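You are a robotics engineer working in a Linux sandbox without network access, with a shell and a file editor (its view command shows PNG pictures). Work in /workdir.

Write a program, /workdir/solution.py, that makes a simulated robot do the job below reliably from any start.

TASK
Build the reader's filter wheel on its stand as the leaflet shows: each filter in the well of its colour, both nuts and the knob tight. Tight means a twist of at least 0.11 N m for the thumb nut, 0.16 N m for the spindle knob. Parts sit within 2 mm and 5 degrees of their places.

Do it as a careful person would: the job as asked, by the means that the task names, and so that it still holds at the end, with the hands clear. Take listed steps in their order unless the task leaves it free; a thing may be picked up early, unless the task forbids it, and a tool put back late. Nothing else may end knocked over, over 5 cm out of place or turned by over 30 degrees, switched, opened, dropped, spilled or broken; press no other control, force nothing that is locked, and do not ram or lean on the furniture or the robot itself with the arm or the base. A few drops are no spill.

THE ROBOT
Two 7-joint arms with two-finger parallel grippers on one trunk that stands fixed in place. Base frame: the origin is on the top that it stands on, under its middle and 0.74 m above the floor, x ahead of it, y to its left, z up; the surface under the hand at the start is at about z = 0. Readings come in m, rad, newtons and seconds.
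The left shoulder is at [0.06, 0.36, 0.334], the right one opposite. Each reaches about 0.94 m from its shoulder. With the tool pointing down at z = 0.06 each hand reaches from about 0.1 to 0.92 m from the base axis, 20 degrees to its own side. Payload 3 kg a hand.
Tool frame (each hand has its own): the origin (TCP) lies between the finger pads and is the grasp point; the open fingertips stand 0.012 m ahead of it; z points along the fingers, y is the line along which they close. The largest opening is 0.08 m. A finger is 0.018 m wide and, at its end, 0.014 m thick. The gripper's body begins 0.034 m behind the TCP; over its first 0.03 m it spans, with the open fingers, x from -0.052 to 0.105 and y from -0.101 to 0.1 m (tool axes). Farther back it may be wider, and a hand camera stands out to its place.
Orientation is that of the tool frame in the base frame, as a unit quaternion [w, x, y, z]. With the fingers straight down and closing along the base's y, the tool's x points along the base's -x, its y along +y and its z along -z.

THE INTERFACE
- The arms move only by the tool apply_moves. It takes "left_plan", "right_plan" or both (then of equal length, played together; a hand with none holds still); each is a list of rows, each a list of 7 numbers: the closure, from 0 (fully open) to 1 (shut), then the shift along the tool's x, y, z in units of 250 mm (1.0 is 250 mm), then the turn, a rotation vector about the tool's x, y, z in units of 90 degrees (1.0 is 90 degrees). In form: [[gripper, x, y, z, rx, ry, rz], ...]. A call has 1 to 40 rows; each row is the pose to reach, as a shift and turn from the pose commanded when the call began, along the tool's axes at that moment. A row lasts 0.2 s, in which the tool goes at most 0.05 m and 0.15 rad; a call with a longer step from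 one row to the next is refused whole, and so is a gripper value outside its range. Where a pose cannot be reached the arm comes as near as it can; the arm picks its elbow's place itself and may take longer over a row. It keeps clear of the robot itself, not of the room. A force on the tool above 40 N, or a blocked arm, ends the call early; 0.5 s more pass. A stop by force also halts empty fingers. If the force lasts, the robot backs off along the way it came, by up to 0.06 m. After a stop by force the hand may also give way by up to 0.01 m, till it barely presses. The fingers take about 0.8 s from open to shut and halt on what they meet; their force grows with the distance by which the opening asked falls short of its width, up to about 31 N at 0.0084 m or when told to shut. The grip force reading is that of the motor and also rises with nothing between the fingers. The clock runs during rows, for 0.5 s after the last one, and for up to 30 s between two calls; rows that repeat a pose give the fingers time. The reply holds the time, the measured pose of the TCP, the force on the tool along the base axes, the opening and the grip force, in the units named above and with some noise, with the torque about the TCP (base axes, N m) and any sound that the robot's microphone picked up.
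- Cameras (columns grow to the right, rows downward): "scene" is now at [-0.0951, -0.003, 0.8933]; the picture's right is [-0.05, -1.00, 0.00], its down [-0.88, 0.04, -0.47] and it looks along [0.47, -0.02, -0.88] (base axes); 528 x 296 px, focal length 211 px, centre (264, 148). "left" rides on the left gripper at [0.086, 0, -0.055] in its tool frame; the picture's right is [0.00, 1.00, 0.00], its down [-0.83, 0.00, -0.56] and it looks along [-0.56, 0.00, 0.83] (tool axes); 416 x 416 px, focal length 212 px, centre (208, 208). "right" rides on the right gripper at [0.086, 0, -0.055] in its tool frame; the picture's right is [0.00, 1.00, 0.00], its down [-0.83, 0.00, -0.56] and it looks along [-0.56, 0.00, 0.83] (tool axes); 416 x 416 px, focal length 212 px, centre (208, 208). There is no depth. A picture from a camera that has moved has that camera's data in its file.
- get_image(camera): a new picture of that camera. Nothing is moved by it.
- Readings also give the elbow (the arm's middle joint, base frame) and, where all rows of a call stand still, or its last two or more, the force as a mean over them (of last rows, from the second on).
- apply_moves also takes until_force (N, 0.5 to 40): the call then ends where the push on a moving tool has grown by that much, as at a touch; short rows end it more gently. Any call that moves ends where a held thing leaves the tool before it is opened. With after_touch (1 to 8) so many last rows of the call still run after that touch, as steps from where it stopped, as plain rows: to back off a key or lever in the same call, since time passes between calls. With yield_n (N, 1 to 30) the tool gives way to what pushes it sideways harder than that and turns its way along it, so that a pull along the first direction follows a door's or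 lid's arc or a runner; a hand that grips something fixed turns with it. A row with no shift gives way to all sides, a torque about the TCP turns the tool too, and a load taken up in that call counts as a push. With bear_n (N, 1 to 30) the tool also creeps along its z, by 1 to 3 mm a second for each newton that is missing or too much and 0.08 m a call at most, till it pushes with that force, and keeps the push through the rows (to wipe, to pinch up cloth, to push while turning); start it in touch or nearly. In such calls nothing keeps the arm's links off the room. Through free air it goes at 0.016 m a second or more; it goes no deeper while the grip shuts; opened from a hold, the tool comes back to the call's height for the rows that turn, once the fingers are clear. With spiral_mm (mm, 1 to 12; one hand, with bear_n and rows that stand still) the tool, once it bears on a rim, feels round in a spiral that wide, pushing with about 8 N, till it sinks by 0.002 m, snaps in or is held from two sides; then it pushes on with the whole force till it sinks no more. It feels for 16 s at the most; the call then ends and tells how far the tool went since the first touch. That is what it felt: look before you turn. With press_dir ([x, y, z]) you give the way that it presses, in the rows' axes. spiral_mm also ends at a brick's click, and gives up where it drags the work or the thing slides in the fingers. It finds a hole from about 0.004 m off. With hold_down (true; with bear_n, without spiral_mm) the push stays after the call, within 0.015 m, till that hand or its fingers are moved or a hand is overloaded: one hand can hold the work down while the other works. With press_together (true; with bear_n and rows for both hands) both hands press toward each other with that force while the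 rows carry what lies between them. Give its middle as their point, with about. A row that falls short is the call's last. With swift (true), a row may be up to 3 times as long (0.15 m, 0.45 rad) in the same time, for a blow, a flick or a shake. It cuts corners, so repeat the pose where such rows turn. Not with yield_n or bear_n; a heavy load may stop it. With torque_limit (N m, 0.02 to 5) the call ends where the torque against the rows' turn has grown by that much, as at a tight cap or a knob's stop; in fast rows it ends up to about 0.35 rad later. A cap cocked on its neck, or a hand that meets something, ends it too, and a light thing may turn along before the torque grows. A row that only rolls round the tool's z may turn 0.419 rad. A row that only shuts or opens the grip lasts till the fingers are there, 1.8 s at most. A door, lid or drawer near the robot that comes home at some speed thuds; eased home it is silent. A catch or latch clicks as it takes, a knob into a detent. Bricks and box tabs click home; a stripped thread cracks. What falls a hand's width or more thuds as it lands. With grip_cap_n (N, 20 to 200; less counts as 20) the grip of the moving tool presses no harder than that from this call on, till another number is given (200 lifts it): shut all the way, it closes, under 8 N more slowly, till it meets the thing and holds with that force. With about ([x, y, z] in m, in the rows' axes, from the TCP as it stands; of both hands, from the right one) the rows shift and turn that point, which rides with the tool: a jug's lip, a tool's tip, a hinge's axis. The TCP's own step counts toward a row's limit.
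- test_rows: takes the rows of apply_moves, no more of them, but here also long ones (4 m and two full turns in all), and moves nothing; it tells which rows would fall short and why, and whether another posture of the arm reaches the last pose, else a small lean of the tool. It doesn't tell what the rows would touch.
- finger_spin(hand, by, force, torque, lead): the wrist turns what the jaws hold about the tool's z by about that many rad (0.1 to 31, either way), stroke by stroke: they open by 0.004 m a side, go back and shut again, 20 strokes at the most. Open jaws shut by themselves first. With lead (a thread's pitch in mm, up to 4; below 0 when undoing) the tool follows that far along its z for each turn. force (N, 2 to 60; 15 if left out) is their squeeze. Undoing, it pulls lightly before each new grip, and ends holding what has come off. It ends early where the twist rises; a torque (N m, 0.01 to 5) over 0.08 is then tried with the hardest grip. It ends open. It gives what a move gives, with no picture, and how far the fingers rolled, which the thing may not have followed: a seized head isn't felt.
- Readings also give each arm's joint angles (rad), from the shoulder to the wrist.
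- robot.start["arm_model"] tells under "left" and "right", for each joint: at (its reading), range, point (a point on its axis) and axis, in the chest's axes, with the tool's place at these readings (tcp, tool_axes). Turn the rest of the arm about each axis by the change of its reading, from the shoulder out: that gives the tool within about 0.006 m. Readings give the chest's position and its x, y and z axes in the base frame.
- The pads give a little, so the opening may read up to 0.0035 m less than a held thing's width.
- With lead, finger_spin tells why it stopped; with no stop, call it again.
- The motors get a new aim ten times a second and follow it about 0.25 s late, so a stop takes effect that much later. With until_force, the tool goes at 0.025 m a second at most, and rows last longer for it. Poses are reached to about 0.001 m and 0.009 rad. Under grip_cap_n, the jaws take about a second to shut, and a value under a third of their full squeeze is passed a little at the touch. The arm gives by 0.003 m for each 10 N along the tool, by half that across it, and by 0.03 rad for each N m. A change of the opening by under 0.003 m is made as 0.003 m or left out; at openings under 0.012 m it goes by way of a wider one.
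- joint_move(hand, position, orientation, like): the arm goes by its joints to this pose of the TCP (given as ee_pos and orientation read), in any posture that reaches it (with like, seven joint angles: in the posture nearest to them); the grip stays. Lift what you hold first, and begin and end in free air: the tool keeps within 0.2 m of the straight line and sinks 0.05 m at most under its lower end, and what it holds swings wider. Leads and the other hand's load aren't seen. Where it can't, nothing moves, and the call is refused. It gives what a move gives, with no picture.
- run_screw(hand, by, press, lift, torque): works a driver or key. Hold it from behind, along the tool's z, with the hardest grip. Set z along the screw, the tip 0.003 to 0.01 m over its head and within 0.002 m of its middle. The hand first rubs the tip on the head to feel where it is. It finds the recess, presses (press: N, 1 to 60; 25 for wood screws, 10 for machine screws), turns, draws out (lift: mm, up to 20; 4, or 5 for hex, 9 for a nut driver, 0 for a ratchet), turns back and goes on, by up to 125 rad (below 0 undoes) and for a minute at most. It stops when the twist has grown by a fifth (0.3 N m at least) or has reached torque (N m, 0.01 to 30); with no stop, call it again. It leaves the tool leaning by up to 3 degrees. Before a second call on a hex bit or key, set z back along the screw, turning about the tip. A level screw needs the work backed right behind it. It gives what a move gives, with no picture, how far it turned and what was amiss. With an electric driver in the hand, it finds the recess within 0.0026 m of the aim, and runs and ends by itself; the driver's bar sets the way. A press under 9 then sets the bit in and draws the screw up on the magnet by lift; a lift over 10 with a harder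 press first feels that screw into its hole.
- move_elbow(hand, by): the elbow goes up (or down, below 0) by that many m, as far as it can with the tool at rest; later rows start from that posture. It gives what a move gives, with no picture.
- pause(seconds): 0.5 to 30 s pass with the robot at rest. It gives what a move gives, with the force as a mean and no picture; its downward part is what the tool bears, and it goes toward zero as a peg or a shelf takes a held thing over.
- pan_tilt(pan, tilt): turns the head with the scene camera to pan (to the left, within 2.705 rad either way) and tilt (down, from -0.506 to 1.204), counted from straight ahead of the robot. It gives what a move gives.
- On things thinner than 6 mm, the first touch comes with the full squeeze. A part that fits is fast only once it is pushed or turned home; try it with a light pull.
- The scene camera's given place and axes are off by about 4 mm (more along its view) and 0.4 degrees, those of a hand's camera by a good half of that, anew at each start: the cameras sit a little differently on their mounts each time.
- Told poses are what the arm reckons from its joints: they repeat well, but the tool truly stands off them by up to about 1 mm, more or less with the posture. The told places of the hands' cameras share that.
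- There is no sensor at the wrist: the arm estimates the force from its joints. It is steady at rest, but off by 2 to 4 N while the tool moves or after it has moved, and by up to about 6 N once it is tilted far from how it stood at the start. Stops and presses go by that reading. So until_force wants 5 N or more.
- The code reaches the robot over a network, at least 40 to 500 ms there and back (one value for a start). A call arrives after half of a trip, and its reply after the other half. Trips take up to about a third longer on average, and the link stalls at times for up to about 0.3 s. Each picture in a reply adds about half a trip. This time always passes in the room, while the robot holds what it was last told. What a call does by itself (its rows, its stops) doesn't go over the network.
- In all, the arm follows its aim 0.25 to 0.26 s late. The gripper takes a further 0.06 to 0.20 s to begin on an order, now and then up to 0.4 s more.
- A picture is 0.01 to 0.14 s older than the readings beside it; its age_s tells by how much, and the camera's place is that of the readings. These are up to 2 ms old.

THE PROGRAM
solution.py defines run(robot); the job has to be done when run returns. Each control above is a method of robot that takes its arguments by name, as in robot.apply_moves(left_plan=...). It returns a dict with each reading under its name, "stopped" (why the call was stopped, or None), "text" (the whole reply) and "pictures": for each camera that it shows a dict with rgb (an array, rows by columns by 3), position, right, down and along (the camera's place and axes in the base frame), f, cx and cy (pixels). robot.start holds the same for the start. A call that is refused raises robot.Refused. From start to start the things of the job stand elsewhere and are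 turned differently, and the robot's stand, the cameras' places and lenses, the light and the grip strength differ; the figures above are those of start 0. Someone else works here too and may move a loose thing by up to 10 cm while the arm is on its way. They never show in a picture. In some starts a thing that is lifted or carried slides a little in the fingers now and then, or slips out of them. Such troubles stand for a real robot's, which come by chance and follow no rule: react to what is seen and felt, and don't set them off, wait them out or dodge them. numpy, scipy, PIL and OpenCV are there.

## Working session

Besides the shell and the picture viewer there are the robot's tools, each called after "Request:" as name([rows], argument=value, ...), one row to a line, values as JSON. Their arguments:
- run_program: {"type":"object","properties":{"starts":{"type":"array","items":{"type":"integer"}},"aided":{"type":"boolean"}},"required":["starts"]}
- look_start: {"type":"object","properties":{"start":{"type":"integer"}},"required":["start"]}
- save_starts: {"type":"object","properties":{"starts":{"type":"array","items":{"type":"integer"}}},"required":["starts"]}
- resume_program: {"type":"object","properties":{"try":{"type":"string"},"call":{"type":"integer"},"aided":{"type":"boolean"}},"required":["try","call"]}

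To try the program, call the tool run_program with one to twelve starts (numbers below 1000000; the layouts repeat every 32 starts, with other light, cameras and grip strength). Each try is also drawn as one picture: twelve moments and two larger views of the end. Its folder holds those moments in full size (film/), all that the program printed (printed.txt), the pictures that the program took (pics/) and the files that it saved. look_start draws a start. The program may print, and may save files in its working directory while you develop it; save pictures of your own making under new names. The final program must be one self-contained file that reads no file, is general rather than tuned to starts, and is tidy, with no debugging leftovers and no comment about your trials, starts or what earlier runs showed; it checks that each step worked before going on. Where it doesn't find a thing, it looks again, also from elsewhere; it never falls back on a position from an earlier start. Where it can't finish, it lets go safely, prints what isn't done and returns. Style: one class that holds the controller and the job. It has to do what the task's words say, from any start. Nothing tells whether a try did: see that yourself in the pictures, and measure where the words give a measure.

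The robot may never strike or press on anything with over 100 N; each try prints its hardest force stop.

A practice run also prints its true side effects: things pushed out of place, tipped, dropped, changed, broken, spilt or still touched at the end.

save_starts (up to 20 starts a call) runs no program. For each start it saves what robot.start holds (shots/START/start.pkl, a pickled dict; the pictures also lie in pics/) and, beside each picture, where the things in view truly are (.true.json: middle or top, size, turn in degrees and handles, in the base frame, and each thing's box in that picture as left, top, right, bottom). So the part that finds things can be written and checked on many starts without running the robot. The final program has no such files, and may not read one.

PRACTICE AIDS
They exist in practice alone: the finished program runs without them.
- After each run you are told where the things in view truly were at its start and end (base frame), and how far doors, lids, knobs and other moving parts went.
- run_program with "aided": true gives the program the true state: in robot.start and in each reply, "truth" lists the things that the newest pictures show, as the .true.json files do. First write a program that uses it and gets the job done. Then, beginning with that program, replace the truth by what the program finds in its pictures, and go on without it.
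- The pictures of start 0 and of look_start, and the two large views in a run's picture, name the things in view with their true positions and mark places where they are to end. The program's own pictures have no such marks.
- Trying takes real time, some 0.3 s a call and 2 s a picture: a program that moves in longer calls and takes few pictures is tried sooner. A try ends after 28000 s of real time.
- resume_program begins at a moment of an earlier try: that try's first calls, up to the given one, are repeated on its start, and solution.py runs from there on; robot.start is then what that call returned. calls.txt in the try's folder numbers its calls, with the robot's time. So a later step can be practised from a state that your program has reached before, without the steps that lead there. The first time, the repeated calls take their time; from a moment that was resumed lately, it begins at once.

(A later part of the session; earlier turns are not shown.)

```bash
cd /workdir && cat src/b_arm.py
```

```text
class Builder:
    """The controller and the job."""

    def __init__(self, robot):
        self.robot = robot
        self.state = dict(robot.start)
        self.opening = {hand: 80 for hand in SIDES}
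        self.hand = "right"     # the hand at work; the other one is parked
        self.held = None        # the part in it, with its pose in the tool's frame
        self.mounts = {camera: np.eye(4) for camera in ("scene", *SIDES)}
        self.balance = {}       # each hand camera's colour gains
        self.stands = {}        # the stand's pose as each hand sees it
        self.wheel_play = 0.0   # how far the wheel is turned against the stand
        self.room = [block(frame(700), 300, 700, 0, 280)]   # until the leaflet is found, all that it may fill
        self.floors = []        # low, flat things on which a part may lie
        self.loose = []         # the parts seen lying about
        self.done = []

    # ---------------------------------------------------------------- moves

    def call(self, control, **arguments):
        reply = getattr(self.robot, control)(**arguments)
        self.state.update(reply)
        return reply

    def pose(self, hand):
        w, *xyz = self.state[f"{hand}_orientation"]
        return frame(*np.multiply(self.state[f"{hand}_ee_pos"], 1000), axes=Rotation.from_quat([*xyz, w]).as_matrix())

    def joints(self, hand):
        return np.array(self.state[f"{hand}_joint angles"])

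    def width(self, hand):
        return 1000 * self.state[f"{hand}_grip_width"]

    def plan_of(self, changes, openings=None):
        """The rows for shifts and turns of the tool, as the robot takes them."""
        openings = np.full(len(changes), self.opening[self.hand]) if openings is None else np.array(openings)
        rows = np.c_[1 - openings / 80, changes[:, :3] / 250, changes[:, 3:] / (np.pi / 2)]
        return {f"{self.hand}_plan": rows.tolist()}

    def play(self, changes, openings=None, **options):
        """Run rows, and tell why they were stopped, if they were."""
        return self.call("apply_moves", **self.plan_of(changes, openings), **options)["stopped"]

    def move(self, goal):
        """Go in a straight line through free air, easing in at the end."""
        whole = difference(self.pose(self.hand), goal)
        count = int(max(norm(whole[:3]) / 30, norm(whole[3:]) / 0.09)) + 1
        stopped = self.play(np.outer(np.sin(np.arange(1, count + 1) / count * np.pi / 2), whole))
        self.check_hold()
        if stopped:
            raise Setback(stopped)

    def feel(self, goal, stride=2.5):
        """Go slowly in a straight line, as far as the goal or the first touch."""
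        whole = difference(self.pose(self.hand), goal)
        count = min(int(max(norm(whole[:3]) / stride, norm(whole[3:]) / 0.05)) + 1, 40)
        self.play(np.outer(np.arange(1, count + 1) / count, whole), until_force=15)
        self.check_hold()

    def rise(self, height=TRAVEL_HEIGHT):
        tool = self.pose(self.hand)
        if tool[2, 3] < height - 10:
            self.move(drawn_back(tool, height))

    def grip(self, opening):
        self.opening[self.hand] = opening
        self.play(np.zeros((2, 6)))

    def check_hold(self):
        if self.held and self.width(self.hand) < PARTS[self.held.kind].width - 5:
            self.held = None
            self.opening[self.hand] = 40
            raise Setback("it slipped out of the fingers")

    # ---------------------------------------------------------------- planning

    def fitted(self, pose):
        """The shape of all that sits on the stand so far, set down at a pose."""
        return Shape(*[[item for step in self.done for item in moved(SHAPES[step.kind][k], pose @ step.seat)]
                       for k in (0, 1)])

    def fixtures(self):
        """The obstacles that stay where they are."""
        blocks = TRUNK + self.room + self.floors
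        for stand in list(self.stands.values())[:1]:
            blocks += posts(moved(SHAPES["stand"].solids, stand) + self.fitted(stand).solids)
        return blocks

    def obstacles(self):
        return self.fixtures() + posts([s for t in self.loose for s in moved(SHAPES[t.kind].solids, t.pose)])

    @staticmethod
    def arm_blocks(hand, joints):
        tools, balls = forward(hand, joints)
        return posts([(x, y, r, z - r, z + r) for x, y, z, r in balls[0]]) + [block(tools[0], 0, 0, -250, 12, 108)]

    @staticmethod
    def nearest_posture(hand, tool, like=None):
        """The joint angles for a pose that are nearest to the given ones, or that leave the arm untwisted."""
        joints = inverse(hand, tool)
        cost = twist(joints) if like is None else norm(joints - like, axis=1)
        cost = np.where(slack(joints) > 0.12, cost, np.inf)
        return joints[cost.argmin()] if np.isfinite(cost.min()) else None

    def rank(self, hand, tools, opening, height):
        """The ways (cost, hand, tool pose, joint angles at the height) to reach one of the poses from above."""
        lines = np.array([[drawn_back(tool, z) for z in np.linspace(tool[2, 3], height, 5)] for tool in tools])
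        balls = placed_balls(lines.reshape(-1, 4, 4), hand_balls(opening)).reshape(len(tools), -1, 4)
        parked = self.arm_blocks(OTHER[hand], self.nearest_posture(OTHER[hand], PARKED[OTHER[hand]]))
        room = clearance(balls, self.obstacles() + parked) * ((balls[..., 2] - balls[..., 3]).min(1) > 1)
        ways = []
        for line, free in zip(lines[room > 1.5], room[room > 1.5]):
            joints = np.stack([inverse(hand, line[0]), inverse(hand, line[-1])], 1)
            margin = slack(joints).min(1)
            fine = margin > 0.12
            if not fine.any():
                continue
            joints = joints[fine]
            links = forward(hand, joints.reshape(-1, 7))[1][:, 2:].reshape(len(joints), -1, 4)
            elbow_room = np.minimum(clearance(links, TRUNK + self.room + parked), links[..., 2].min(1) - 80)
            lean = np.hypot(*line[0][:2, 2])
            cost = (twist(joints).max(1) + 20 * np.maximum(0.2 - margin[fine], 0)
                    + 0.06 * np.maximum(50 - elbow_room, 0) + 100 * (elbow_room < 8)
                    + 0.15 * abs(joints[:, 1] - self.joints(hand)).max(1) + 0.5 * (hand != self.hand)
                    + 0.1 * max(20 - free, 0) + 15 / min(free, 20) + 1.5 * (lean > 0.05) + 2 * lean)
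            ways += [(cost[k], hand, line[0], joints[k, 1]) for k in cost.argsort()[:9:4]]
        return ways

    def go_over(self, hands, tools, opening, height=TRAVEL_HEIGHT, dearest=99):
        """Bring one of the hands over the best of some tool poses. Returns that pose, or None if none can be had."""
        ways = [way for hand in hands for way in self.rank(hand, tools, opening, height) if way[0] < dearest]
        ways.sort(key=lambda way: way[0])
        for _, hand, tool, joints in ways[:3] + ways[3:63:6]:
            if hand != self.hand:
                self.park()
                self.hand = hand
            if self.travel(joints):
                way_down = np.outer(np.linspace(0.2, 1, 5), difference(self.pose(hand), tool))
                if tool[2, 3] == height or "fall short" not in self.call("test_rows", **self.plan_of(way_down))["text"]:
                    return tool
        return None

    def sweep(self, joints):
        """For some postures of the arm at work: the tool's places, and how far it and its load are from all else."""
        hand = self.hand
        tools, links = forward(hand, joints)
        balls = hand_balls(self.width(hand))
        if self.held:
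            rim = np.vstack([circle(PARTS[self.held.kind].radius * k - 8, 8, 16) for k in (1, 0.6)])
            balls = np.vstack([balls, np.c_[carry(self.held.grasp, rim), np.full(len(rim), 8)]])
        balls = np.hstack([links[:, 2:], placed_balls(tools, balls)])
        free = clearance(balls, self.fixtures() + self.arm_blocks(OTHER[hand], self.joints(OTHER[hand])))
        return tools[:, :3, 3], np.minimum(free, (balls[..., 2] - balls[..., 3]).min(1) - 35)

    def is_clear(self, start, end):
        """Whether the robot may take the direct way from one posture to the other, and touches nothing on it."""
        places, free = self.sweep(np.linspace(start, end, 8 + int(10 * abs(end - start).max())))
        stray = norm(places[:, None] - np.linspace(places[0], places[-1], 20), axis=2).min(1)
        return (free.min() > min(20, 0.8 * free[0] - 1, 0.8 * free[-1] - 1) and stray.max() < 180
                and places[:, 2].min() > min(places[0, 2], places[-1, 2]) - 35)

    def route(self, goal):
        """The postures through which the arm gets to the goal; empty if no way is found."""
        hand, start = self.hand, self.joints(self.hand)
        if self.is_clear(start, goal):
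            return [goal]
        stops = []
        for joints in (start, goal):
            tool = forward(hand, joints)[0][0]
            for shift in ((0, 0, 110), (90, 0, 0), (90, 0, 110), (0, 90 * SIDES[hand], 60), (-60, 0, 200)):
                stops.append(self.nearest_posture(hand, frame(*shift) @ tool, joints))
        dice = np.random.default_rng(0)
        stops = np.vstack([*(joints for joints in stops if joints is not None),
                           np.linspace(start, goal, 150) + dice.normal(0, 0.3, (150, 7))])
        places, free = self.sweep(stops)
        nodes = np.vstack([start, goal, stops[(slack(stops) > 0.12) & (free > 25) & (places[:, 2] < 450)][:45]])
        costs = abs(nodes[:, None] - nodes).max(2) + 1
        known = set()
        while True:
            onward = dijkstra(costs, indices=1, return_predecessors=True)[1]
            if onward[0] < 0 or len(known) > 200:
                return []
            path = [0]
            while path[-1] != 1:
                path.append(onward[path[-1]])
            for a, b in zip(path, path[1:]):
                if (a, b) not in known:
                    known.add((a, b))
                    if not self.is_clear(nodes[a], nodes[b]):
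                        costs[a, b] = costs[b, a] = np.inf
                        break
            else:
                return list(nodes[path[1:]])

    def travel(self, goal):
        """Go by the joints to a posture. Tells whether there was a way."""
        route = self.route(goal)
        for joints in route:
            tool = forward(self.hand, joints)[0][0]
            *xyz, w = Rotation.from_matrix(tool[:3, :3]).as_quat().tolist()
            try:
                reply = self.call("joint_move", hand=self.hand, position=(tool[:3, 3] / 1000).tolist(),
                                  orientation=[w, *xyz], like=joints.tolist())
            except self.robot.Refused:
                return False
            self.check_hold()
            if reply["stopped"]:
                raise Setback(reply["stopped"])
        return bool(route)

    def park(self):
        self.rise()
        goal = self.nearest_posture(self.hand, PARKED[self.hand])
        if abs(goal - self.joints(self.hand)).max() > 0.1 and not self.travel(goal):
            self.rise(300)
            if not self.travel(goal):
                raise Failure(f"the {self.hand} arm finds no way to its resting place")
```

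```bash
cd /workdir && cat src/c_vision.py src/d_find.py
```

```text
    # ---------------------------------------------------------------- pictures

    def look(self, camera):
        """Take a picture and work out its edge directions and the part that the hand leaves free."""
        raw = self.call("get_image", camera=camera)["pictures"][camera]
        rgb = np.asarray(raw["rgb"], np.float32)
        axes = np.stack([raw["right"], raw["down"], raw["along"]], 1)
        view = SimpleNamespace(camera=camera, rgb=rgb, f=raw["f"], centre=np.array([raw["cx"], raw["cy"]]) - 0.5,
                               told=frame(*np.array(raw["position"]) * 1000, axes=axes),
                               tone=cv2.GaussianBlur(np.sqrt(rgb + 8), (0, 0), 0.7))
        view.free = np.zeros(rgb.shape[:2], np.float32)
        view.free[3:-3, 3:-3] = 1
        if camera in SIDES:
            view.tool, view.joints = self.pose(camera), {hand: self.joints(hand) for hand in SIDES}
            view.free[372:] = 0
            for side in (1, -1):
                for piece in FINGER_SEEN:
                    corners = [(x, side * (self.width(camera) / 2 + y), z) for x in (-11, 11) for y, z in piece]
                    hull = cv2.convexHull(self.project(view, carry(view.tool, corners)).round().astype(np.int32))
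                    cv2.fillConvexPoly(view.free, hull, 0)
        view.field = self.edge_field(view.tone) * view.free[..., None]
        return view

    @staticmethod
    def edge_field(tone):
        """Per pixel the doubled direction of the colour gradient, of length 1 on a clear edge."""
        du, dv = cv2.Scharr(tone, -1, 1, 0), cv2.Scharr(tone, -1, 0, 1)
        uu, vv, uv = (du * du).sum(2), (dv * dv).sum(2), (du * dv).sum(2)
        energy = uu + vv
        return np.dstack([uu - vv, 2 * uv]) / (energy + 6 * np.median(energy[energy > 0]) + 2)[..., None]

    def camera(self, view):
        return view.told @ self.mounts[view.camera]

    def project(self, view, points):
        local = carry(inv(self.camera(view)), points)
        return view.centre + view.f * local[..., :2] / np.maximum(local[..., 2:], 1)

    @staticmethod
    def sample(image, pixels):
        grid = np.clip(pixels, -9, 9999).astype(np.float32).reshape(len(pixels), -1, 2)
        return cv2.remap(image, grid, None, cv2.INTER_LINEAR).reshape(pixels.shape[:-1] + image.shape[2:])

    @staticmethod
    def outline(shape, eye):
        """The points of a shape's edges that are seen from the eye, and the edges' directions there."""
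        points, along = [], []
        lines = list(shape.lines)
        rings = list(shape.rings)
        for x, y, r, bottom, top in shape.solids:
            rings += [(x, y, r, bottom), (x, y, r, top)]
            distance = np.hypot(eye[0] - x, eye[1] - y)
            if distance > 1.5 * r and top - bottom > 9:
                for side in (1, -1):
                    dx, dy = polar(r, np.arctan2(eye[1] - y, eye[0] - x) + side * np.arccos(r / distance))
                    lines.append((x + dx, y + dy, bottom, x + dx, y + dy, top))
        for x, y, r, z in rings:
            spokes = circle(1, 0, int(8 * np.sqrt(r)))
            points.append((x, y, z) + r * spokes)
            along.append(spokes[:, [1, 0, 2]] * (-1, 1, 0))
        for line in np.array(lines, float):
            step = line[3:] - line[:3]
            count = int(2 * np.sqrt(norm(step)) - 4)
            points.append(line[:3] + np.linspace(0, 1, count + 2)[1:-1, None] * step)
            along.append(np.tile(step / norm(step), (count, 1)))
        points, along = np.vstack(points), np.vstack(along)
        sight = eye - points
        seen = np.ones(len(points), bool)
        for x, y, r, bottom, top in shape.solids + shape.screens:
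            first = np.maximum(bottom - points[:, 2], 0) / sight[:, 2]
            last = (top - points[:, 2]) / sight[:, 2]
            offset = (x, y) - points[:, :2]
            nearest = np.clip((offset * sight[:, :2]).sum(1) / (sight[:, :2] ** 2).sum(1), first, last)
            seen &= (last <= 0) | (norm(offset - nearest[:, None] * sight[:, :2], axis=1) > r - 0.05)
        return points[seen], along[seen]

    def edges_at(self, view, shape, pose):
        """A placed shape's seen edge points and, in the picture, their places and normals."""
        points, along = self.outline(shape, carry(inv(pose), self.camera(view)[:3, 3]))
        pixels = self.project(view, carry(pose, points))
        along = self.project(view, carry(pose, points + 0.1 * along)) - pixels
        return carry(pose, points), pixels, along[:, ::-1] * (1, -1) / (norm(along, axis=1)[:, None] + 1e-9)

    def match(self, view, shape, pose, shifts=((0, 0, 0),), blur=0.0):
        """How well the picture shows the shape (0 to 1) at each of these shifts from the pose."""
        points, _, normal = self.edges_at(view, shape, pose)
        pixels = self.project(view, points + np.asarray(shifts, float)[:, None])
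        field = cv2.GaussianBlur(view.field, (0, 0), blur) if blur else view.field
        wanted = np.stack([normal[:, 0] ** 2 - normal[:, 1] ** 2, 2 * normal[:, 0] * normal[:, 1]], 1)
        total = np.einsum("spk,pk->s", self.sample(field, pixels), wanted)
        return total / np.maximum(self.sample(view.free, pixels).sum(1), 0.6 * len(points))

    def search(self, views, shape, pose, reach, step, turns=(0,), blur=0.0):
        """The best match on a level grid round the pose, and its score."""
        steps = np.arange(-(reach // step), reach // step + 1) * step
        shifts = np.array([(x, y, 0) for x in steps for y in steps])
        scores = np.array([np.mean([self.match(view, shape, pose @ frame(yaw=angle), shifts, blur)
                                    for view in views], 0) for angle in turns])
        k, s = np.unravel_index(scores.argmax(), scores.shape)
        return frame(*shifts[s]) @ pose @ frame(yaw=turns[k]), scores.max()

    def nearest_edges(self, view, pixels, normal, reach):
        """Distance along each normal to the best edge within reach (px), and whether there is one."""
        steps = np.arange(-reach - 1, reach + 1.01, 0.25)
        strips = pixels[:, None] + steps[:, None] * normal[:, None]
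        tangent = normal[:, None, ::-1] * (1, -1)
        profile = sum(self.sample(view.tone, strips + k * tangent) for k in (-1, 0, 1)) / 3
        slope, steps = norm(profile[:, 4:] - profile[:, :-4], axis=2), steps[2:-2]
        before, peak, after = slope[:, :-2], slope[:, 1:-1], slope[:, 2:]
        worth = peak * (peak >= before) * (peak > after) * np.exp(-(steps[1:-1] / reach) ** 2)
        best = np.arange(len(pixels)), worth.argmax(1)
        bend = np.minimum(before - 2 * peak + after, -1e-6)[best]
        distance = steps[1:-1][best[1]] + 0.125 * (before - after)[best] / bend
        place = pixels + distance[:, None] * normal
        return distance, (worth[best] > 0) & (norm(self.sample(view.field, place), axis=1) > 0.4)

    def fit(self, views, shape, pose, leeway, reach=3.0, calibrate=False):
        """Refine a pose on the pictures' edges, and with calibrate the camera's mount as well.

        leeway tells how far the pose may be off along and about the base's axes.
        """
        prior = 1 / np.square(np.r_[leeway, MOUNT_LEEWAY if calibrate else np.zeros(6)] + 1e-6)
        total = np.zeros(12)
        for span in np.geomspace(reach, 1.2, 8):
            lhs, rhs = np.diag(prior), -prior * total
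            for view in views:
                points, pixels, normal = self.edges_at(view, shape, pose)
                distance, found = self.nearest_edges(view, pixels, normal, span)
                eye, axes = self.camera(view)[:3, 3], self.camera(view)[:3, :3]
                slant = ((pixels - view.centre) * normal).sum(1)
                pull = np.c_[view.f * normal, -slant] @ axes.T / ((points - eye) @ axes[:, 2])[:, None]
                rows = np.c_[pull, np.cross(points - pose[:3, 3], pull),
                             -pull @ axes, -np.cross(points - eye, pull) @ axes]
                weight = found / (1 + (3 * distance / span) ** 2)
                lhs += rows.T @ (weight[:, None] * rows)
                rhs += rows.T @ (weight * distance)
            step = np.linalg.solve(lhs, rhs)
            total += step
            pose = frame(*pose[:3, 3] + step[:3], axes=Rotation.from_rotvec(step[3:6]).as_matrix() @ pose[:3, :3])
            if calibrate:
                self.mounts[views[0].camera] @= frame(*step[6:9], axes=Rotation.from_rotvec(step[9:]).as_matrix())
        return pose

    def colours_at(self, view, points):
        """The colours of those points that the picture shows."""
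        pixels = self.project(view, points)[None]
        return self.sample(view.rgb, pixels)[self.sample(view.free, pixels) > 0.99] + 6

    def tint(self, view, points):
        """The hue and saturation at some points, as the angle and size of a complex number."""
        colours = self.colours_at(view, points)
        if len(colours) < len(points) / 3:
            return 0j
        colour = np.median(colours, 0) * self.balance[view.camera]
        return colour @ np.exp(2j * np.pi * np.arange(3) / 3) / colour.sum()

    def circles(self, view, radii, z, step):
        """The places where the picture shows a level circle with one of these radii at this height."""
        eye = self.camera(view)[:3, 3]
        steps = np.arange(-1, 1, step / (1.6 * eye[2])) * 1.6 * eye[2]
        ground = np.stack(np.meshgrid(eye[0] + steps, eye[1] + steps, z, indexing="ij"), -1)[:, :, 0]
        pixels = self.project(view, ground)
        free = (self.sample(view.free, pixels) > 0.99).astype(np.float32)
        field = self.edge_field(self.sample(view.tone, pixels) * free[..., None]) * cv2.erode(free, None)[..., None]
        best = 0
        for r in radii:
            size = int(r / step) + 3
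            v, u = np.mgrid[-size:size + 1, -size:size + 1]
            ring = np.exp(-(np.hypot(u, v) - r / step) ** 2)
            ring = ring / ring.sum() * np.exp(2j * np.arctan2(v, u))
            best = np.maximum(best, cv2.filter2D(field[..., 0], -1, ring.real) + cv2.filter2D(field[..., 1], -1, ring.imag))
        peaks = best == cv2.dilate(best, np.ones((int(2 * min(radii) / step) | 1,) * 2))
        return ground[peaks & (best > 0.22)][:, :2]

    # ---------------------------------------------------------------- finding things

    def key_marks(self, view, kind, pose):
        """How well a disc's turn agrees with the colours of the wells, or with the holes for the studs."""
        if kind == "plate":
            return self.match(view, STUD_HOLES, pose)[0]
        return sum((self.tint(view, carry(pose @ WELLS[colour], circle(14.7, 8, 16)))
                    * np.exp(-1j * np.radians(hue))).real for colour, hue in HUES.items())

    def sight(self, view, kinds, guess):
        """The part of one of these kinds that best fits the picture near a pose."""
        disc = kinds[0] in DISCS
        grid = (6, 2, np.radians(np.arange(0, 45, 3)), 1.0) if disc else (6, 1)
        found = {kind: self.search([view], SHAPES[kind], guess, *grid) for kind in kinds}
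        kind = max(kinds, key=lambda name: found[name][1])
        pose, tint, leeway = found[kind][0], 0j, (3, 3, 0, 0, 0, 0.05 * disc)
        pose = self.fit([view], SHAPES[kind], pose, leeway, reach=2.0)
        if disc:
            pose = max((pose @ frame(yaw=k * np.pi / 4) for k in range(8)), key=lambda p: self.key_marks(view, kind, p))
            pose = self.fit([view], SHAPES[kind], pose, leeway, reach=2.0)
        eye = carry(inv(pose), self.camera(view)[:3, 3])
        if kind == "filter":
            wall = circle(12.5, 8, 48)
            wall = wall[wall[:, :2] @ eye[:2] > 7 * norm(eye[:2])]
            tint = max((self.tint(view, carry(pose, points)) for points in (circle(11, 14, 32), wall)), key=abs)
        score = self.match(view, SHAPES[kind], pose)[0]
        return SimpleNamespace(kind=kind, pose=pose, tint=tint, score=score, trust=score - norm(eye) / 1000)

    def note(self, thing):
        """Put a sighting on the map, unless a better one lies in its place."""
        radius = PARTS[thing.kind].radius
        rivals = [t for t in self.loose if gap(t.pose, thing.pose) < radius + PARTS[t.kind].radius]
        best = max(rivals + [thing], key=lambda t: t.trust + 0.4 * (t.kind in DISCS))
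        best.tint = max((t.tint for t in rivals + [thing] if t.kind == best.kind), key=abs)
        self.loose = [t for t in self.loose if not any(t is rival for rival in rivals)] + [best]

    def floor_at(self, x, y):
        """The height of what a part would lie on."""
        probe = np.array([(x, y, 3, 0)])
        return max([0] + [2 * floor[1][2] for floor in self.floors if clearance(probe, [floor]) == 0])

    def scan(self, view):
        """Put all the parts that a picture shows on the map."""
        eye = self.camera(view)[:3, 3]
        for kinds, z, step in ((DISCS, 4, 3), ([kind for kind in PARTS if kind not in DISCS], 14, 1.25)):
            screens = self.fixtures() + self.arm_blocks(OTHER[view.camera], view.joints[OTHER[view.camera]])
            if kinds != DISCS:
                screens += posts([s for t in self.loose if t.kind in DISCS for s in moved(SHAPES[t.kind].solids, t.pose)])
            for x, y in self.circles(view, [PARTS[kind].radius for kind in kinds], z, step):
                floor = self.floor_at(x, y)
                x, y = (x, y) + (eye[:2] - (x, y)) * floor / (eye[2] - z)
                sight_line = np.c_[np.linspace((x, y, floor + 9), eye, 40), np.full(40, 4)]
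                if x > -40 and clearance(sight_line, screens) > 0:
                    thing = self.sight(view, kinds, frame(x, y, floor))
                    if thing.score > 0.55:
                        self.note(thing)

    def look_from(self, hands, x, y, z, yaw):
        """A picture from a pose of either of the hands, or None if it can't be reached."""
        if self.go_over(hands, [pointing_down(x, y, z, yaw)], 80, z) is not None:
            return self.look(self.hand)
        return None

    def calibrate(self, hand, guess):
        """Look at the stand from all sides: that tells its place, and how the hand's camera is mounted."""
        views = []
        for x, y, z, yaw in STAND_VIEWS:
            yaw *= -SIDES[hand]
            views.append(self.look_from([hand], *guess[:3, 3] + turn(2, yaw) @ (x, y, z), yaw))
        views, shape = [view for view in views if view], SHAPES["stand"]
        if len(views) < 3:
            raise Setback(f"the {hand} hand does not get over the stand")
        each = [self.fit([view], shape, self.search([view], shape, guess, 24, 2, (-0.03, 0, 0.03), 1.5)[0],
                         (5, 5, 5, 0, 0, 0.05), reach=5) for view in views]
        rows = np.vstack([np.c_[-self.camera(view)[:3, :3], np.eye(3)[:, :2]] for view in views])
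        answer = np.linalg.lstsq(rows, np.concatenate([pose[:3, 3] for pose in each]), rcond=None)[0]
        self.mounts[hand] @= frame(*answer[:3])
        yaw = np.median([difference(guess, pose)[5] for pose in each]) + yaw_of(guess)
        stand = self.fit(views, shape, frame(*answer[3:], 0, yaw), (5, 5, 0.3, 0, 0, 0.05), calibrate=True)
        if np.mean([self.match(view, shape, stand) for view in views]) < 0.45:
            self.mounts[hand] = np.eye(4)
            raise Setback("the stand is not where it seemed to be")
        bench = np.vstack([self.colours_at(view, carry(stand, circle(135, 0, 100))) for view in views])
        self.balance[hand] = (0.85, 1, 1.12) / np.median(bench / bench.mean(1, keepdims=True), 0)
        self.stands[hand] = stand
        return views

    def furnish(self, stand, leaflet, tray, doubt):
        """Set up the obstacles: the leaflet's slope, the walls and the next bench, the stand's base and the tray."""
        slope = leaflet @ frame(axes=turn(1, np.arctan2(88, 178))) @ frame(85)
        self.room = [block(slope, 85, 210, -100, 297 + doubt, doubt), block(stand @ frame(-900), 500, 2000, 0, 2000, 10),
                     block(stand @ frame(0, -1100), 2000, 500, 0, 2000, 10), block(stand @ frame(0, 1120), 2000, 500, 0, 180)]
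        self.floors = [block(stand, 85, 85, 0, 8), block(tray, 50, 95, 0, 7)]

    def survey(self, pan):
        """Find the stand and its surroundings with the head's camera, then look at the bench with each hand."""
        self.call("pan_tilt", pan=pan, tilt=1.12)
        scene = [self.look("scene")]
        stand, score = self.search(scene, SHAPES["stand"], frame(300, 0, 0, np.pi), 200, 5, blur=0.5)
        if score < 0.25:
            raise Setback("the stand is not in sight")
        x, y = stand[:2, 3]
        leaflet = self.search(scene, SHAPES["leaflet"], frame(x + 190, y), 130, 5, np.arange(-10, 11) * 0.03, 0.5)[0]
        tray = self.search(scene, SHAPES["tray"], frame(x, y - 200), 150, 5, (-0.1, 0, 0.1), 0.5)[0]
        self.furnish(stand, leaflet, tray, 20)
        views = []
        for hand, places in FIRST_VIEWS.items():
            views += self.calibrate(hand, stand)
            views += filter(None, [self.look_from([hand], x, y, 220, yaw) for x, y, yaw in places])
        leaflet = self.search(views, SHAPES["leaflet"], leaflet, 16, 2, np.arange(-2, 3) * 0.01, 1.5)[0]
        tray = self.search(views, SHAPES["tray"], tray, 16, 2, (-0.03, 0, 0.03), 1)[0]
        self.furnish(self.stands["right"], leaflet, tray, 5)
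        for view in views:
            self.scan(view)

    def find(self, step):
        """The likeliest part on the map for a step. Where there is none, look round, nearby at first."""
        x, y = self.pose(self.hand)[:2, 3]
        yaw = yaw_of(self.pose(self.hand))
        places = [(x, y, yaw + k * np.pi / 2) for k in (0, 2)]
        places += sorted(MORE_VIEWS + FIRST_VIEWS["left"] + FIRST_VIEWS["right"],
                         key=lambda place: np.hypot(place[0] - x, place[1] - y))
        while True:
            things = [t for t in self.loose if t.kind == step.kind]
            likely = [t for t in things if step.colour in (None, colour_of(t.tint))]
            if likely:
                return max(likely, key=lambda t: t.trust)
            if not places:
                raise Failure(f"the {step.name} is nowhere to be seen")
            x, y, yaw = places.pop(0)
            view = self.look_from(SIDES, x, y, 220, yaw)
            if view:
                self.scan(view)
```

```bash
cd /workdir && cat src/e_job.py
```

```text
    # ---------------------------------------------------------------- handling

    def reach_for(self, thing, opening):
        """Bring a hand over a part, upright if it can be, and return the tool's pose for the grip."""
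        part, (x, y, z) = PARTS[thing.kind], thing.pose[:3, 3]
        yaws = np.arange(24) * np.pi / 12
        upright = [pointing_down(x, y, z + part.grip, yaw) for yaw in yaws]
        leaning = [drawn_back(pointing_down(x, y, z + part.top - 7, yaw, lean), z + max(part.top - 4, 18.5))
                   for yaw in yaws for lean in (-0.5, -0.35, -0.2, 0.2, 0.35, 0.5, 0.65, 0.8)]
        for tools, dearest in ((upright, 3.5), (upright + leaning, 99)):
            tool = self.go_over(SIDES, tools, opening, dearest=dearest)
            if tool is not None:
                return tool
        raise Setback("no hand gets at it")

    def pick(self, step):
        """Take a step's part, looking again on the way down in case it has been moved."""
        thing, part = self.find(step), PARTS[step.kind]
        self.loose = [t for t in self.loose if t is not thing]
        opening = part.width + (14 if thing.pose[2, 3] < 20 else 6)
        tool = self.reach_for(thing, opening)
        self.opening[self.hand] = opening
        kinds = [kind for kind in PARTS if (kind in DISCS) == (step.kind in DISCS)]
        for height in (TRAVEL_HEIGHT, thing.pose[2, 3] + part.top + 28, None):
            if height is None:
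                self.feel(tool, stride=5)
            elif height < TRAVEL_HEIGHT:
                self.move(drawn_back(tool, height))
            view = self.look(self.hand)
            seen = self.sight(view, kinds if height else [step.kind], thing.pose)
            if seen.score < 0.35 or gap(seen.pose, thing.pose) > (7 if height else 3):
                self.scan(view)
                raise Setback("it is not where it was")
            seen.tint = max(seen.tint, thing.tint, key=abs)
            if seen.kind != step.kind or step.colour not in (None, colour_of(seen.tint)):
                self.note(seen)
                raise Setback("from nearby it is another part")
            tool[:2, 3] += seen.pose[:2, 3] - thing.pose[:2, 3]
            thing = seen
        if abs(self.pose(self.hand)[2, 3] - tool[2, 3]) > 2:
            self.note(thing)
            raise Setback("the fingers met something")
        grasp = inv(self.pose(self.hand)) @ thing.pose
        grasp[1, 3] = 0
        self.grip(0)
        if abs(self.width(self.hand) - part.width + 1) > 2.5:
            self.grip(opening)
            raise Setback("the fingers did not get it")
        self.held = SimpleNamespace(kind=step.kind, tint=thing.tint, grasp=grasp)
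        self.rise()

    def carry_over(self, seats, ways):
        """Bring the held part over one of some poses, in one of so many turns. Returns that pose or None."""
        tools = [seat @ frame(yaw=k * 2 * np.pi / ways + (ways > 2) * -yaw_of(inv(self.held.grasp))) @ inv(self.held.grasp)
                 for seat in seats for k in range(ways)]
        tool = self.go_over([self.hand], tools, PARTS[self.held.kind].width + 4)
        return None if tool is None else tool @ self.held.grasp

    def release(self):
        """Let go of the held part and go up. Returns a sighting of where it was left."""
        held, self.held = self.held, None
        pose = self.pose(self.hand) @ held.grasp
        self.grip(PARTS[held.kind].width + 4.5)
        self.rise()
        return SimpleNamespace(kind=held.kind, pose=frame(*pose[:3, 3], yaw_of(pose)), tint=held.tint, trust=1)

    def set_down(self):
        """Put the held part on a free spot of the bench nearby."""
        here, radius = self.pose(self.hand), PARTS[self.held.kind].radius
        spots = np.array([(x, y, 10, radius) for x in range(200, 540, 20) for y in range(-460, 480, 20)])
        cost = (norm(spots[:, :2] - here[:2, 3], axis=1)
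                + 20 * np.maximum(30 - clearance(spots[:, None], self.obstacles()), 0))
        for x, y, *_ in spots[cost.argsort()[:40:4]]:
            spot = self.carry_over([frame(x, y)], 12)
            if spot is not None:
                tool = spot @ inv(self.held.grasp)
                self.move(drawn_back(tool, tool[2, 3] + 20))
                self.feel(tool)
                thing = self.release()
                thing.pose[2, 3] = 0
                self.note(thing)
                return
        raise Failure("there is no free spot to put the part down")

    # ---------------------------------------------------------------- assembling

    def assembly(self):
        return self.stands[self.hand] @ frame(yaw=self.wheel_play)

    def measure_assembly(self, view, screens):
        """The assembly's pose as this picture shows it, past some cylinders that hide it."""
        pose = self.assembly()
        shape = self.fitted(frame()) if self.done else SHAPES["stand"]
        shape = shape._replace(solids=shape.solids + SPINDLE * bool(self.done), screens=moved(screens, inv(pose)))
        return self.fit([view], shape, pose, (0.3, 0.3, 0, 0, 0, 0.01 if self.done else 0.001))

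    def measure_grasp(self, view):
        """The held part's pose in the tool's frame as the picture shows it; it must not have slid."""
        kind, expected = self.held.kind, view.tool @ self.held.grasp
        leeway = (2, 2, 1, 0.02, 0.02, 0.03) if kind in DISCS else (2, 2, 0, 0, 0, 0)
        pose = self.fit([view], SHAPES[kind], expected, leeway, reach=4)
        slide = difference(expected, pose)
        if self.match(view, SHAPES[kind], pose)[0] < 0.35 or norm(slide[:3]) > 1.5 or norm(slide[3:5]) > 0.03:
            raise Setback("it has slid in the fingers")
        return inv(view.tool) @ pose

    def insert(self, tool):
        """Lower the held part until the tool is at its pose, feeling for the way in where it catches."""
        wiggle = np.outer(np.sin(np.arange(1, 25) * np.pi / 6) * np.linspace(0.02, 0.06, 24), (0, 0, 0, 0, 0, 1))
        self.feel(frame(z=-0.5) @ tool)
        for changes, options in 2 * [(np.zeros((3, 6)), {"spiral_mm": 3}), (wiggle, {})]:
            if self.pose(self.hand)[2, 3] < tool[2, 3] + 1.2:
                return
            self.play(changes, bear_n=8, **options)
            here = self.pose(self.hand)
            self.feel(frame(z=tool[2, 3] - here[2, 3] - 0.5) @ here)
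        if self.pose(self.hand)[2, 3] > tool[2, 3] + 1.2:
            raise Setback("it does not go in")

    def screw_home(self, part):
        """Run the held part down its thread with long strokes of the wrist, then tighten it."""
        hand, sign = self.hand, SIGNS[self.hand][6]
        first, last = (LOWEST[6] + 0.35, HIGHEST[6] - 0.35)[::int(sign)]

        def roll(angle):
            count = int(abs(angle) / 0.4) + 1
            return np.outer(np.arange(1, count + 1) / count, (0, 0, 0, 0, 0, angle))

        rest = (THREAD_TURNS - 0.3) * 2 * np.pi
        while True:
            angle = min(rest, max(sign * (last - self.joints(hand)[6]), 0.1))
            rest -= angle
            lead = (0, 0, part.pitch * angle / (2 * np.pi), 0, 0, 0)
            if self.play(np.vstack([lead, roll(angle) + lead]), torque_limit=part.torque) or rest < 0.1:
                break
            back = roll(-min(rest + 2.5, abs(self.joints(hand)[6] - first)))
            self.play(np.vstack([np.zeros(6), back, back[-1]]), [part.width + 8] * (len(back) + 1) + [0])
        for _ in range(4):
            reply = self.call("finger_spin", hand=hand, by=12, force=30, torque=part.torque, lead=part.pitch)
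            if "rose to the torque" in reply["text"]:
                return
        raise Failure("the thread does not tighten")

    def check_seat(self, step, thing):
        """Look whether the part that was let go sits in its place; if not, it counts as loose again."""
        view = self.look(self.hand)
        shape = SHAPES[step.kind]
        if step.kind == "wheel":
            assembly = frame(z=-28) @ self.fit([view], shape, self.assembly() @ step.seat, (0.3, 0.3, 0, 0, 0, 0.03))
        else:
            assembly = self.measure_assembly(view, moved(shape.solids, thing.pose))
        seat = assembly @ step.seat
        shape = shape._replace(screens=self.fitted(inv(step.seat)).solids)
        heights = np.arange(-2, 20, 0.5)
        scores = self.match(view, shape, seat, np.outer(heights, (0, 0, 1)))
        if scores.max() < 0.3:
            self.scan(view)
            raise Setback("it is not in its place")
        if heights[scores.argmax()] > 1.5:
            thing.pose = frame(z=heights[scores.argmax()]) @ seat
            self.note(thing)
            raise Setback("it sits too high")
        self.wheel_play = difference(self.stands[self.hand], assembly)[5]

    def mount(self, step):
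        """Put the held part in its seat."""
        part = PARTS[step.kind]
        if self.held.grasp[2, 2] > -0.997:
            raise Setback("it has to be taken again with an upright hand")
        start = frame(z=part.pitch * THREAD_TURNS) @ step.seat
        seat = self.carry_over([self.assembly() @ start], part.ways)
        if seat is None:
            raise Setback("the hand does not get it to its seat")
        above = frame(z=part.entry + 6 - start[2, 3])
        self.move(above @ seat @ inv(self.held.grasp))
        view = self.look(self.hand)
        self.held.grasp = self.measure_grasp(view)
        screens = moved(SHAPES[step.kind].solids, view.tool @ self.held.grasp)
        tool = self.measure_assembly(view, screens) @ inv(self.assembly()) @ seat @ inv(self.held.grasp)
        self.move(frame(z=-3) @ above @ tool)
        self.insert(tool)
        if part.pitch:
            self.screw_home(part)
        self.check_seat(step, self.release())

    # ---------------------------------------------------------------- the job

    def recover(self):
        """Get the hand up and empty."""
        try:
            self.rise()
            if self.held:
                self.set_down()
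        except Setback as setback:
            print(f"Making way: {setback}.")

    def persist(self, name, action):
        """Do something, beginning again after each setback."""
        for attempt in range(ATTEMPTS):
            try:
                return action(attempt)
            except Setback as setback:
                print(f"{name}: {setback}; trying again.")
                self.recover()
        raise Failure(f"{name} failed {ATTEMPTS} times")

    def prepare(self, attempt):
        for self.hand in SIDES:
            self.rise(370)
        for self.hand in sorted(SIDES, key=lambda hand: SIDES[hand] * self.pose(hand)[1, 3]):
            self.park()
        self.survey(pan=0.25 * (0, 1, -1)[attempt % 3])

    def assemble(self, step):
        if not self.held:
            self.pick(step)
        self.mount(step)
        self.done.append(step)

    def build(self):
        try:
            self.persist("survey", self.prepare)
            for step in STEPS:
                self.persist(step.name, lambda _: self.assemble(step))
            print("The filter wheel is built.")
        except (Failure, self.robot.Refused) as failure:
            print(f"Stopped: {failure}. Not done: {', '.join(step.name for step in STEPS[len(self.done):])}.")
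        try:
            self.recover()
            self.park()
        except (Setback, Failure, self.robot.Refused) as failure:
            print(f"The {self.hand} hand is not parked: {failure}.")


def run(robot):
    Builder(robot).build()
```

```bash
cd /workdir && cat dev/dbg.py dev/off2.py dev/u2.py dev/u3.py dev/mk.py; ls runs shots | head -80
```

```text
import pickle, time
np.set_printoptions(precision=2, suppress=True, linewidth=170)
KIND={'filter wheel':'wheel','retaining plate':'plate','optical filter':'filter','thumb nut':'nut','drive pulley':'pulley','spindle knob':'knob'}
class Debug(Builder):
    def __init__(s, robot):
        super().__init__(robot); s.shots=[]; s.n=0; s.tag=''; s.file=open('shots.pkl','wb')
    def say(s,*a): print(f"[{s.n} {s.state['t']:.0f}]",*a,flush=True)
    def call(s, control, **k):
        try: r=super().call(control, **k)
        except s.robot.Refused as e: s.say('REFUSED',control,{a:np.round(b,2) if a in('like','position') else b for a,b in k.items() if 'plan' not in a},e); raise
        s.n+=1; h=s.hand
        if control=='get_image': s.raw=r['pictures'][k['camera']]
        if control=='joint_move':
            e=s.joints(h)-k['like']
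            if abs(e).max()>.15: s.say('   posture off',e)
        if control=='test_rows' and 'fall short' in r['text']: s.say('   test',r['text'][:300])
        opts={a:b for a,b in k.items() if 'plan' not in a}
        if control=='finger_spin' or control=='apply_moves' and (opts or r['stopped']) or control=='joint_move' and r['stopped']:
            s.say('    ',control,opts,s.pose(h)[:3,3],'F',r[h+'_force'],'T',r[h+'_wrist_torque'][2],'w',r[h+'_grip_width'],'|',r['stopped'] or '', r['text'][:200].split('\n')[0] if 'spiral_mm' in opts else '')
        if 'microphone' in r.get('text','') or r.get('sound'): s.say('   sound',[l for l in r['text'].split('\n') if 'microphone' in l or 'sound' in l])
        return r
    def look(s,camera):
        v=super().look(camera); p=dict(s.raw); p['rgb']=cv2.imencode('.png',np.asarray(p['rgb']))[1]
        p.update(cam=camera,n=s.n,name=sys_caller(),tag=s.tag,truth=s.state.get('truth'),state={k:x for k,x in s.state.items() if k not in('pictures','truth','arm_model','text')},
                 memory=pickle.dumps({k:getattr(s,k) for k in ('opening','hand','held','mounts','balance','stands','wheel_play','room','floors','loose')}),done=len(s.done))
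        pickle.dump(p,s.file); s.file.flush(); return v
    def assemble(s,step):
        s.tag=step.name; s.say('==',step.name); return super().assemble(step)
    def survey(s,pan):
        super().survey(pan); s.say('stands',[(S[:2,3],round(yaw_of(S),4)) for S in s.stands.values()],[difference(np.eye(4),m)*[1,1,1,1e3,1e3,1e3] for m in s.mounts.values()][1:])
        s.say('map',*[f"{colour_of(t.tint) if t.kind=='filter' else t.kind}({t.pose[0,3]:.0f},{t.pose[1,3]:.0f}):{t.score:.2f}" for t in s.loose])
    def reach_for(s,thing,opening):
        tool=super().reach_for(thing,opening); s.say('  reach',s.hand,tool[:3,3],f'yaw {yaw_of(tool):.2f} lean {np.arccos(min(1,-tool[2,2])):.2f}',s.joints(s.hand)); return tool
    def sight(s,view,kinds,guess):
        t=super().sight(view,kinds,guess)
        if sys_caller()=='pick': s.say('    sight',t.kind,colour_of(t.tint),f'{abs(t.tint):.2f}/{np.degrees(np.angle(t.tint)):.0f}',t.pose[:2,3],f'yaw {np.degrees(yaw_of(t.pose)):.1f} score {t.score:.2f}','tcp',view.tool[:3,3])
        return t
    def measure_grasp(s,view):
        e=view.tool@s.held.grasp; S=SHAPES[s.held.kind]; d=s.held.kind in DISCS
        out=[]
        for lee in ((2,2,0,0,0,.03*d),(2,2,2,.05,.05,.03*d)):
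            p=s.fit([view],S,e,lee,reach=4); D=difference(e,p); R=s.held.grasp[:3,:3]; out+=[R@D[:3],np.degrees(R@D[3:]),round(float(s.match(view,S,p)[0]),2)]
        s.say('    grasp',s.held.grasp[:3,3],'w',s.width(s.hand),*out)
        return super().measure_grasp(view)
    def measure_assembly(s,view,screens):
        p=super().measure_assembly(view,screens); s.say('    assembly',difference(s.stands[s.hand],p)[[0,1,5]]*[1,1,57.3]); return p
    def insert(s,tool):
        s.say('    insert',tool[:3,3],'now',difference(tool,s.pose(s.hand))*[1,1,1,1e3,1e3,1e3])
        super().insert(tool)
    def match(s,view,shape,pose,shifts=((0,0,0),),blur=0.0):
        r=super().match(view,shape,pose,shifts,blur)
        if sys_caller()=='check_seat': s.say('    seat',np.asarray(shifts)[r.argmax()],round(float(r.max()),2))
        return r
def sys_caller():
    import sys
    return sys._getframe(2).f_code.co_name
def run(robot):
    Debug(robot).build()
import sys,pickle,glob,time; sys.path.insert(0,'/workdir'); sys.path.insert(0,'/workdir/dev')
import mk; exec(mk.src)
from tl import sheet
import tl
np.set_printoptions(precision=2,suppress=True,linewidth=170)
def pics(r): return pickle.load(open(f'runs/{r}/pics.pkl','rb'))
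def overlay(s,v,items,sc=3,crop=True,gain=1.5,mask=False):
    im=np.clip(v.rgb*gain,0,255)
    if mask: im[v.free==0]+=(40,0,0)
    im=cv2.resize(np.clip(im,0,255).astype(np.uint8),None,fx=sc,fy=sc,interpolation=cv2.INTER_CUBIC); U=[]
    for shape,pose in items:
        uv=(s.edges_at(v,shape,pose)[1]+0.5)*sc-0.5; U.append(uv)
        for u in uv:
            if abs(u).max()<9999: cv2.circle(im,(int(round(u[0])),int(round(u[1]))),1,(0,255,0),-1)
    if crop:
        U=np.vstack(U); a=np.maximum(U.min(0)-25,0).astype(int); b=(U.max(0)+25).astype(int); im=im[a[1]:b[1],a[0]:b[0]]
    return im[::-1,::-1] if v.camera!='scene' else im
def alltruth(P):
    out={}
    for p in P:
        for t in p['truth'] or []: out[(t['name'],round(t['centre'][0],2),round(t['centre'][1],2))]=t
    return list(out.values())
STARTS=(1,2,3,4,5,6,7,8,9,11,13,14)
KIND={'filter wheel':'wheel','retaining plate':'plate','optical filter':'filter','thumb nut':'nut','drive pulley':'pulley','spindle knob':'knob'}
class Fake:
    """Kinematic stand-in for the robot."""
    class Refused(Exception): pass
    def __init__(s): s.start={}; s.log=[]; [s.set(h,Builder.nearest_posture(h,PARKED[h]),s.start) for h in SIDES]
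    def set(s,h,q,d,w=80):
        T=forward(h,q)[0][0]; x=Rotation.from_matrix(T[:3,:3]).as_quat()
        d.update({h+'_joint angles':list(q),h+'_ee_pos':T[:3,3]/1000,h+'_orientation':[x[3],*x[:3]],h+'_grip_width':w/1000,'stopped':None,'text':''}); return d
    def joint_move(s,hand,position,orientation,like): s.log.append((hand,np.array(position)*1000,np.array(like))); return s.set(hand,np.array(like),{})
    def test_rows(s,**k): return {'text':'ok'}
    def pan_tilt(s,**k): return {}
    def get_image(s,camera): return {'pictures':{camera:s.p}}
class Off(Builder):
    def __init__(s,P=None): super().__init__(Fake()); s.P=P
    def load(s,p):
        s.robot.p=p; h=p['cam']
        if h in SIDES:
            x=Rotation.from_matrix(p['pose'][1]).as_quat(); s.state.update({h+'_ee_pos':p['pose'][0],h+'_orientation':[x[3],*x[:3]],h+'_grip_width':p.get('width',80)/1000})
        v=Builder.look(s,h); v.truth=p.get('truth'); v.name=p['name']; return v
    def look(s,c): return s.load(s.P[0])
    def look_from(s,hands,x,y,z,yaw):
        k=[i for i,p in enumerate(s.P) if p['cam']==hands[0] and p['name']==('survey' if z==220 else 'stand')]
        if not k: return None
        return s.load(s.P.pop(k[0]))
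def shots(r):
    f=open(f'runs/{r}/shots.pkl','rb'); out=[]
    while True:
        try: out.append(pickle.load(f))
        except Exception: return out
def replay(p):
    s=Off(); s.__dict__.update(pickle.loads(p['memory'])); s.state.update(p['state']); s.done=STEPS[:p['done']]
    s.robot.p=dict(p,rgb=cv2.imdecode(p['rgb'],-1)); v=Builder.look(s,p['cam']); v.truth=p['truth']; v.name=p['name']; return s,v
def box(x0,x1,y0,y1,z0,z1):
    L=[]
    for z in (z0,z1): L+=[(x0,y0,z,x1,y0,z),(x1,y0,z,x1,y1,z),(x1,y1,z,x0,y1,z),(x0,y1,z,x0,y0,z)]
    return L+[(x,y,z0,x,y,z1) for x in (x0,x1) for y in (y0,y1)]
exec(open('dev/off2.py').read())
import os
def layout(st):
    T=tl.truth(st)
    if os.path.exists(f'runs/012_start{st}'): T=alltruth(pics(f'012_start{st}'))
    return T
def setup(st):
    T=layout(st); s=Off(); g=lambda n:[t for t in T if t['name']==n][0]; c=lambda n:np.array(g(n)['centre'])*1000
    S=frame(*c('filter holder')[:2]+(25,225),0,np.pi); s.stands={h:S for h in SIDES}
    s.furnish(S,frame(*c('leaflet')[:2],0,np.radians(g('leaflet')['yaw']+90))@frame(-92.5),frame(*c('filter holder')[:2]),5)
    s.loose=[SimpleNamespace(kind=KIND[t['name']],pose=frame(*np.array(t['centre'][:2])*1000,0,np.radians(t['yaw']-90)),tint=0j,trust=1) for t in T if t['name'] in KIND]
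    return s
if __name__=='__main__':
  for st in map(int,sys.argv[1:]):
    if not any(t['name']=='filter holder' for t in layout(st)): continue
    s=setup(st); t0=time.time(); print('start',st,s.stands['left'][:2,3])
    for step in STEPS:
        th=[t for t in s.loose if t.kind==step.kind]
        if not th: print('   none',step.name); s.done.append(step); continue
        th=th[0]; s.loose=[t for t in s.loose if t is not th]; n=len(s.robot.log); op=PARTS[th.kind].width+14
        try: tool=s.reach_for(th,op)
        except Setback as e: print('  FAIL',step.name,th.pose[:2,3],e); s.done.append(step); continue
        q=s.joints(s.hand); lean=np.arccos(-tool[2,2]); n1=len(s.robot.log)
        cl=clearance(placed_balls(tool[None],hand_balls(op)),s.obstacles())[0]
        s.held=SimpleNamespace(kind=th.kind,grasp=inv(tool)@th.pose,tint=0j); s.check_hold=lambda:None; s.play=lambda *a,**k:None
        if lean>.01:
            h0=s.hand; t1=time.time()
            try: s.set_down()
            except Failure as e: print('  FAILDOWN',step.name,th.pose[:2,3],e); s.held=None; s.done.append(step); continue
            t2=s.loose.pop(); print('  ',step.name,th.pose[:2,3],h0,f'yaw {yaw_of(tool):.2f} lean {lean:.2f} cl {cl:.1f}',q,'moves',n1-n,len(s.robot.log)-n1,'down at',t2.pose[:2,3],s.joints(s.hand),f'{time.time()-t1:.1f}s')
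            th=t2; n=len(s.robot.log); tool=s.reach_for(th,op); q=s.joints(s.hand); lean=np.arccos(-tool[2,2]); n1=len(s.robot.log); cl=99
            s.held=SimpleNamespace(kind=th.kind,grasp=inv(tool)@th.pose,tint=0j)
        seat=s.carry_over([s.assembly()@frame(z=PARTS[th.kind].pitch*6)@step.seat],PARTS[th.kind].ways)
        t2=seat@inv(s.held.grasp) if seat is not None else np.eye(4); cl2=clearance(placed_balls(t2[None],hand_balls(PARTS[th.kind].width+4)),s.obstacles())[0]
        odd=lean>.01 or abs(q[4])>.9 or n1-n>3 or len(s.robot.log)-n1>2 or cl<6 or seat is None
        if odd: print('  ',step.name,th.pose[:2,3],s.hand,f'yaw {yaw_of(tool):.2f} lean {lean:.2f} cl {cl:.1f}',q,'moves',n1-n,len(s.robot.log)-n1,'NOSEAT' if seat is None else f'rel {np.degrees(wrap(yaw_of(t2)-yaw_of(s.assembly()@step.seat),np.pi)):.0f} cl {cl2:.1f}')
        s.held=None; s.done.append(step)
    print('   ',round(time.time()-t0,1),'s',len(s.robot.log),'moves',''.join(l[0][0] for l in s.robot.log))
__name__='x'
exec(open('dev/u2.py').read())
def why(st,xy):
    s=setup(st); th=min(s.loose,key=lambda t:norm(t.pose[:2,3]-xy)); s.loose=[t for t in s.loose if t is not th]; op=PARTS[th.kind].width+14
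    print(st,th.kind,th.pose[:2,3],'near',[t.pose[:2,3] for t in s.loose if gap(t.pose,th.pose)<100])
    x,y,z=th.pose[:3,3]+(0,0,PARTS[th.kind].grip)
    for lean in (.45,-.45,.6,-.6,.75,-.75,.9,-.9):
      for hand in SIDES:
        parked=s.arm_blocks(OTHER[hand],s.nearest_posture(OTHER[hand],PARKED[OTHER[hand]])); B=s.obstacles()+parked; out=[]
        for yaw in np.arange(24)*np.pi/12:
            tool=pointing_down(x,y,z,yaw,lean)@frame(z=-4*abs(lean)); line=np.array([drawn_back(tool,h) for h in np.linspace(z,130,4)]); balls=placed_balls(line,hand_balls(op)).reshape(-1,4)
            cl=[clearance(balls,[b]) for b in B]; k=int(np.argmin(cl)); J=np.stack([inverse(hand,line[0]),inverse(hand,line[-1])],1); ok=slack(J).min(1)>.12
            er=clearance(forward(hand,J[ok].reshape(-1,7))[1][:,2:].reshape(ok.sum(),-1,4),TRUNK+s.room+parked).max() if ok.any() else -99
            out.append((cl[k],yaw,k,er,(balls[:,2]-balls[:,3]).min(),balls[np.argmin(clearance(balls[:,None],[B[k]]))]))
        out.sort(reverse=True); print('  ',lean,hand,[f"cl{c:.0f} y{a:.1f} b{k} e{e:.0f} z{m:.0f} {b.round()}" for c,a,k,e,m,b in out[:2]])
why(5,(84,23))
import sys
src=''.join(open(f'/workdir/src/{n}.py').read() for n in ('a_head','b_arm','c_vision','d_find','e_job'))
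if __name__=='__main__':
    for extra in sys.argv[1:]: src+='\n\n'+open(f'/workdir/dev/{extra}.py').read()
    compile(src,'solution.py','exec'); open('/workdir/solution.py','w').write(src); print(len(src.splitlines()),'lines')
runs:
002_start1
003_start0
004_start0
005_start0
006_start0
007_start0
008_start0
009_start0
010_start0
011_start0
012_start1
012_start11
012_start13
012_start14
012_start2
012_start3
012_start4
012_start5
012_start6
012_start7
012_start8
012_start9
013_start0
014_start0

shots:
0
1
10
11
12
13
14
15
2
3
4
5
6
7
8
9
```

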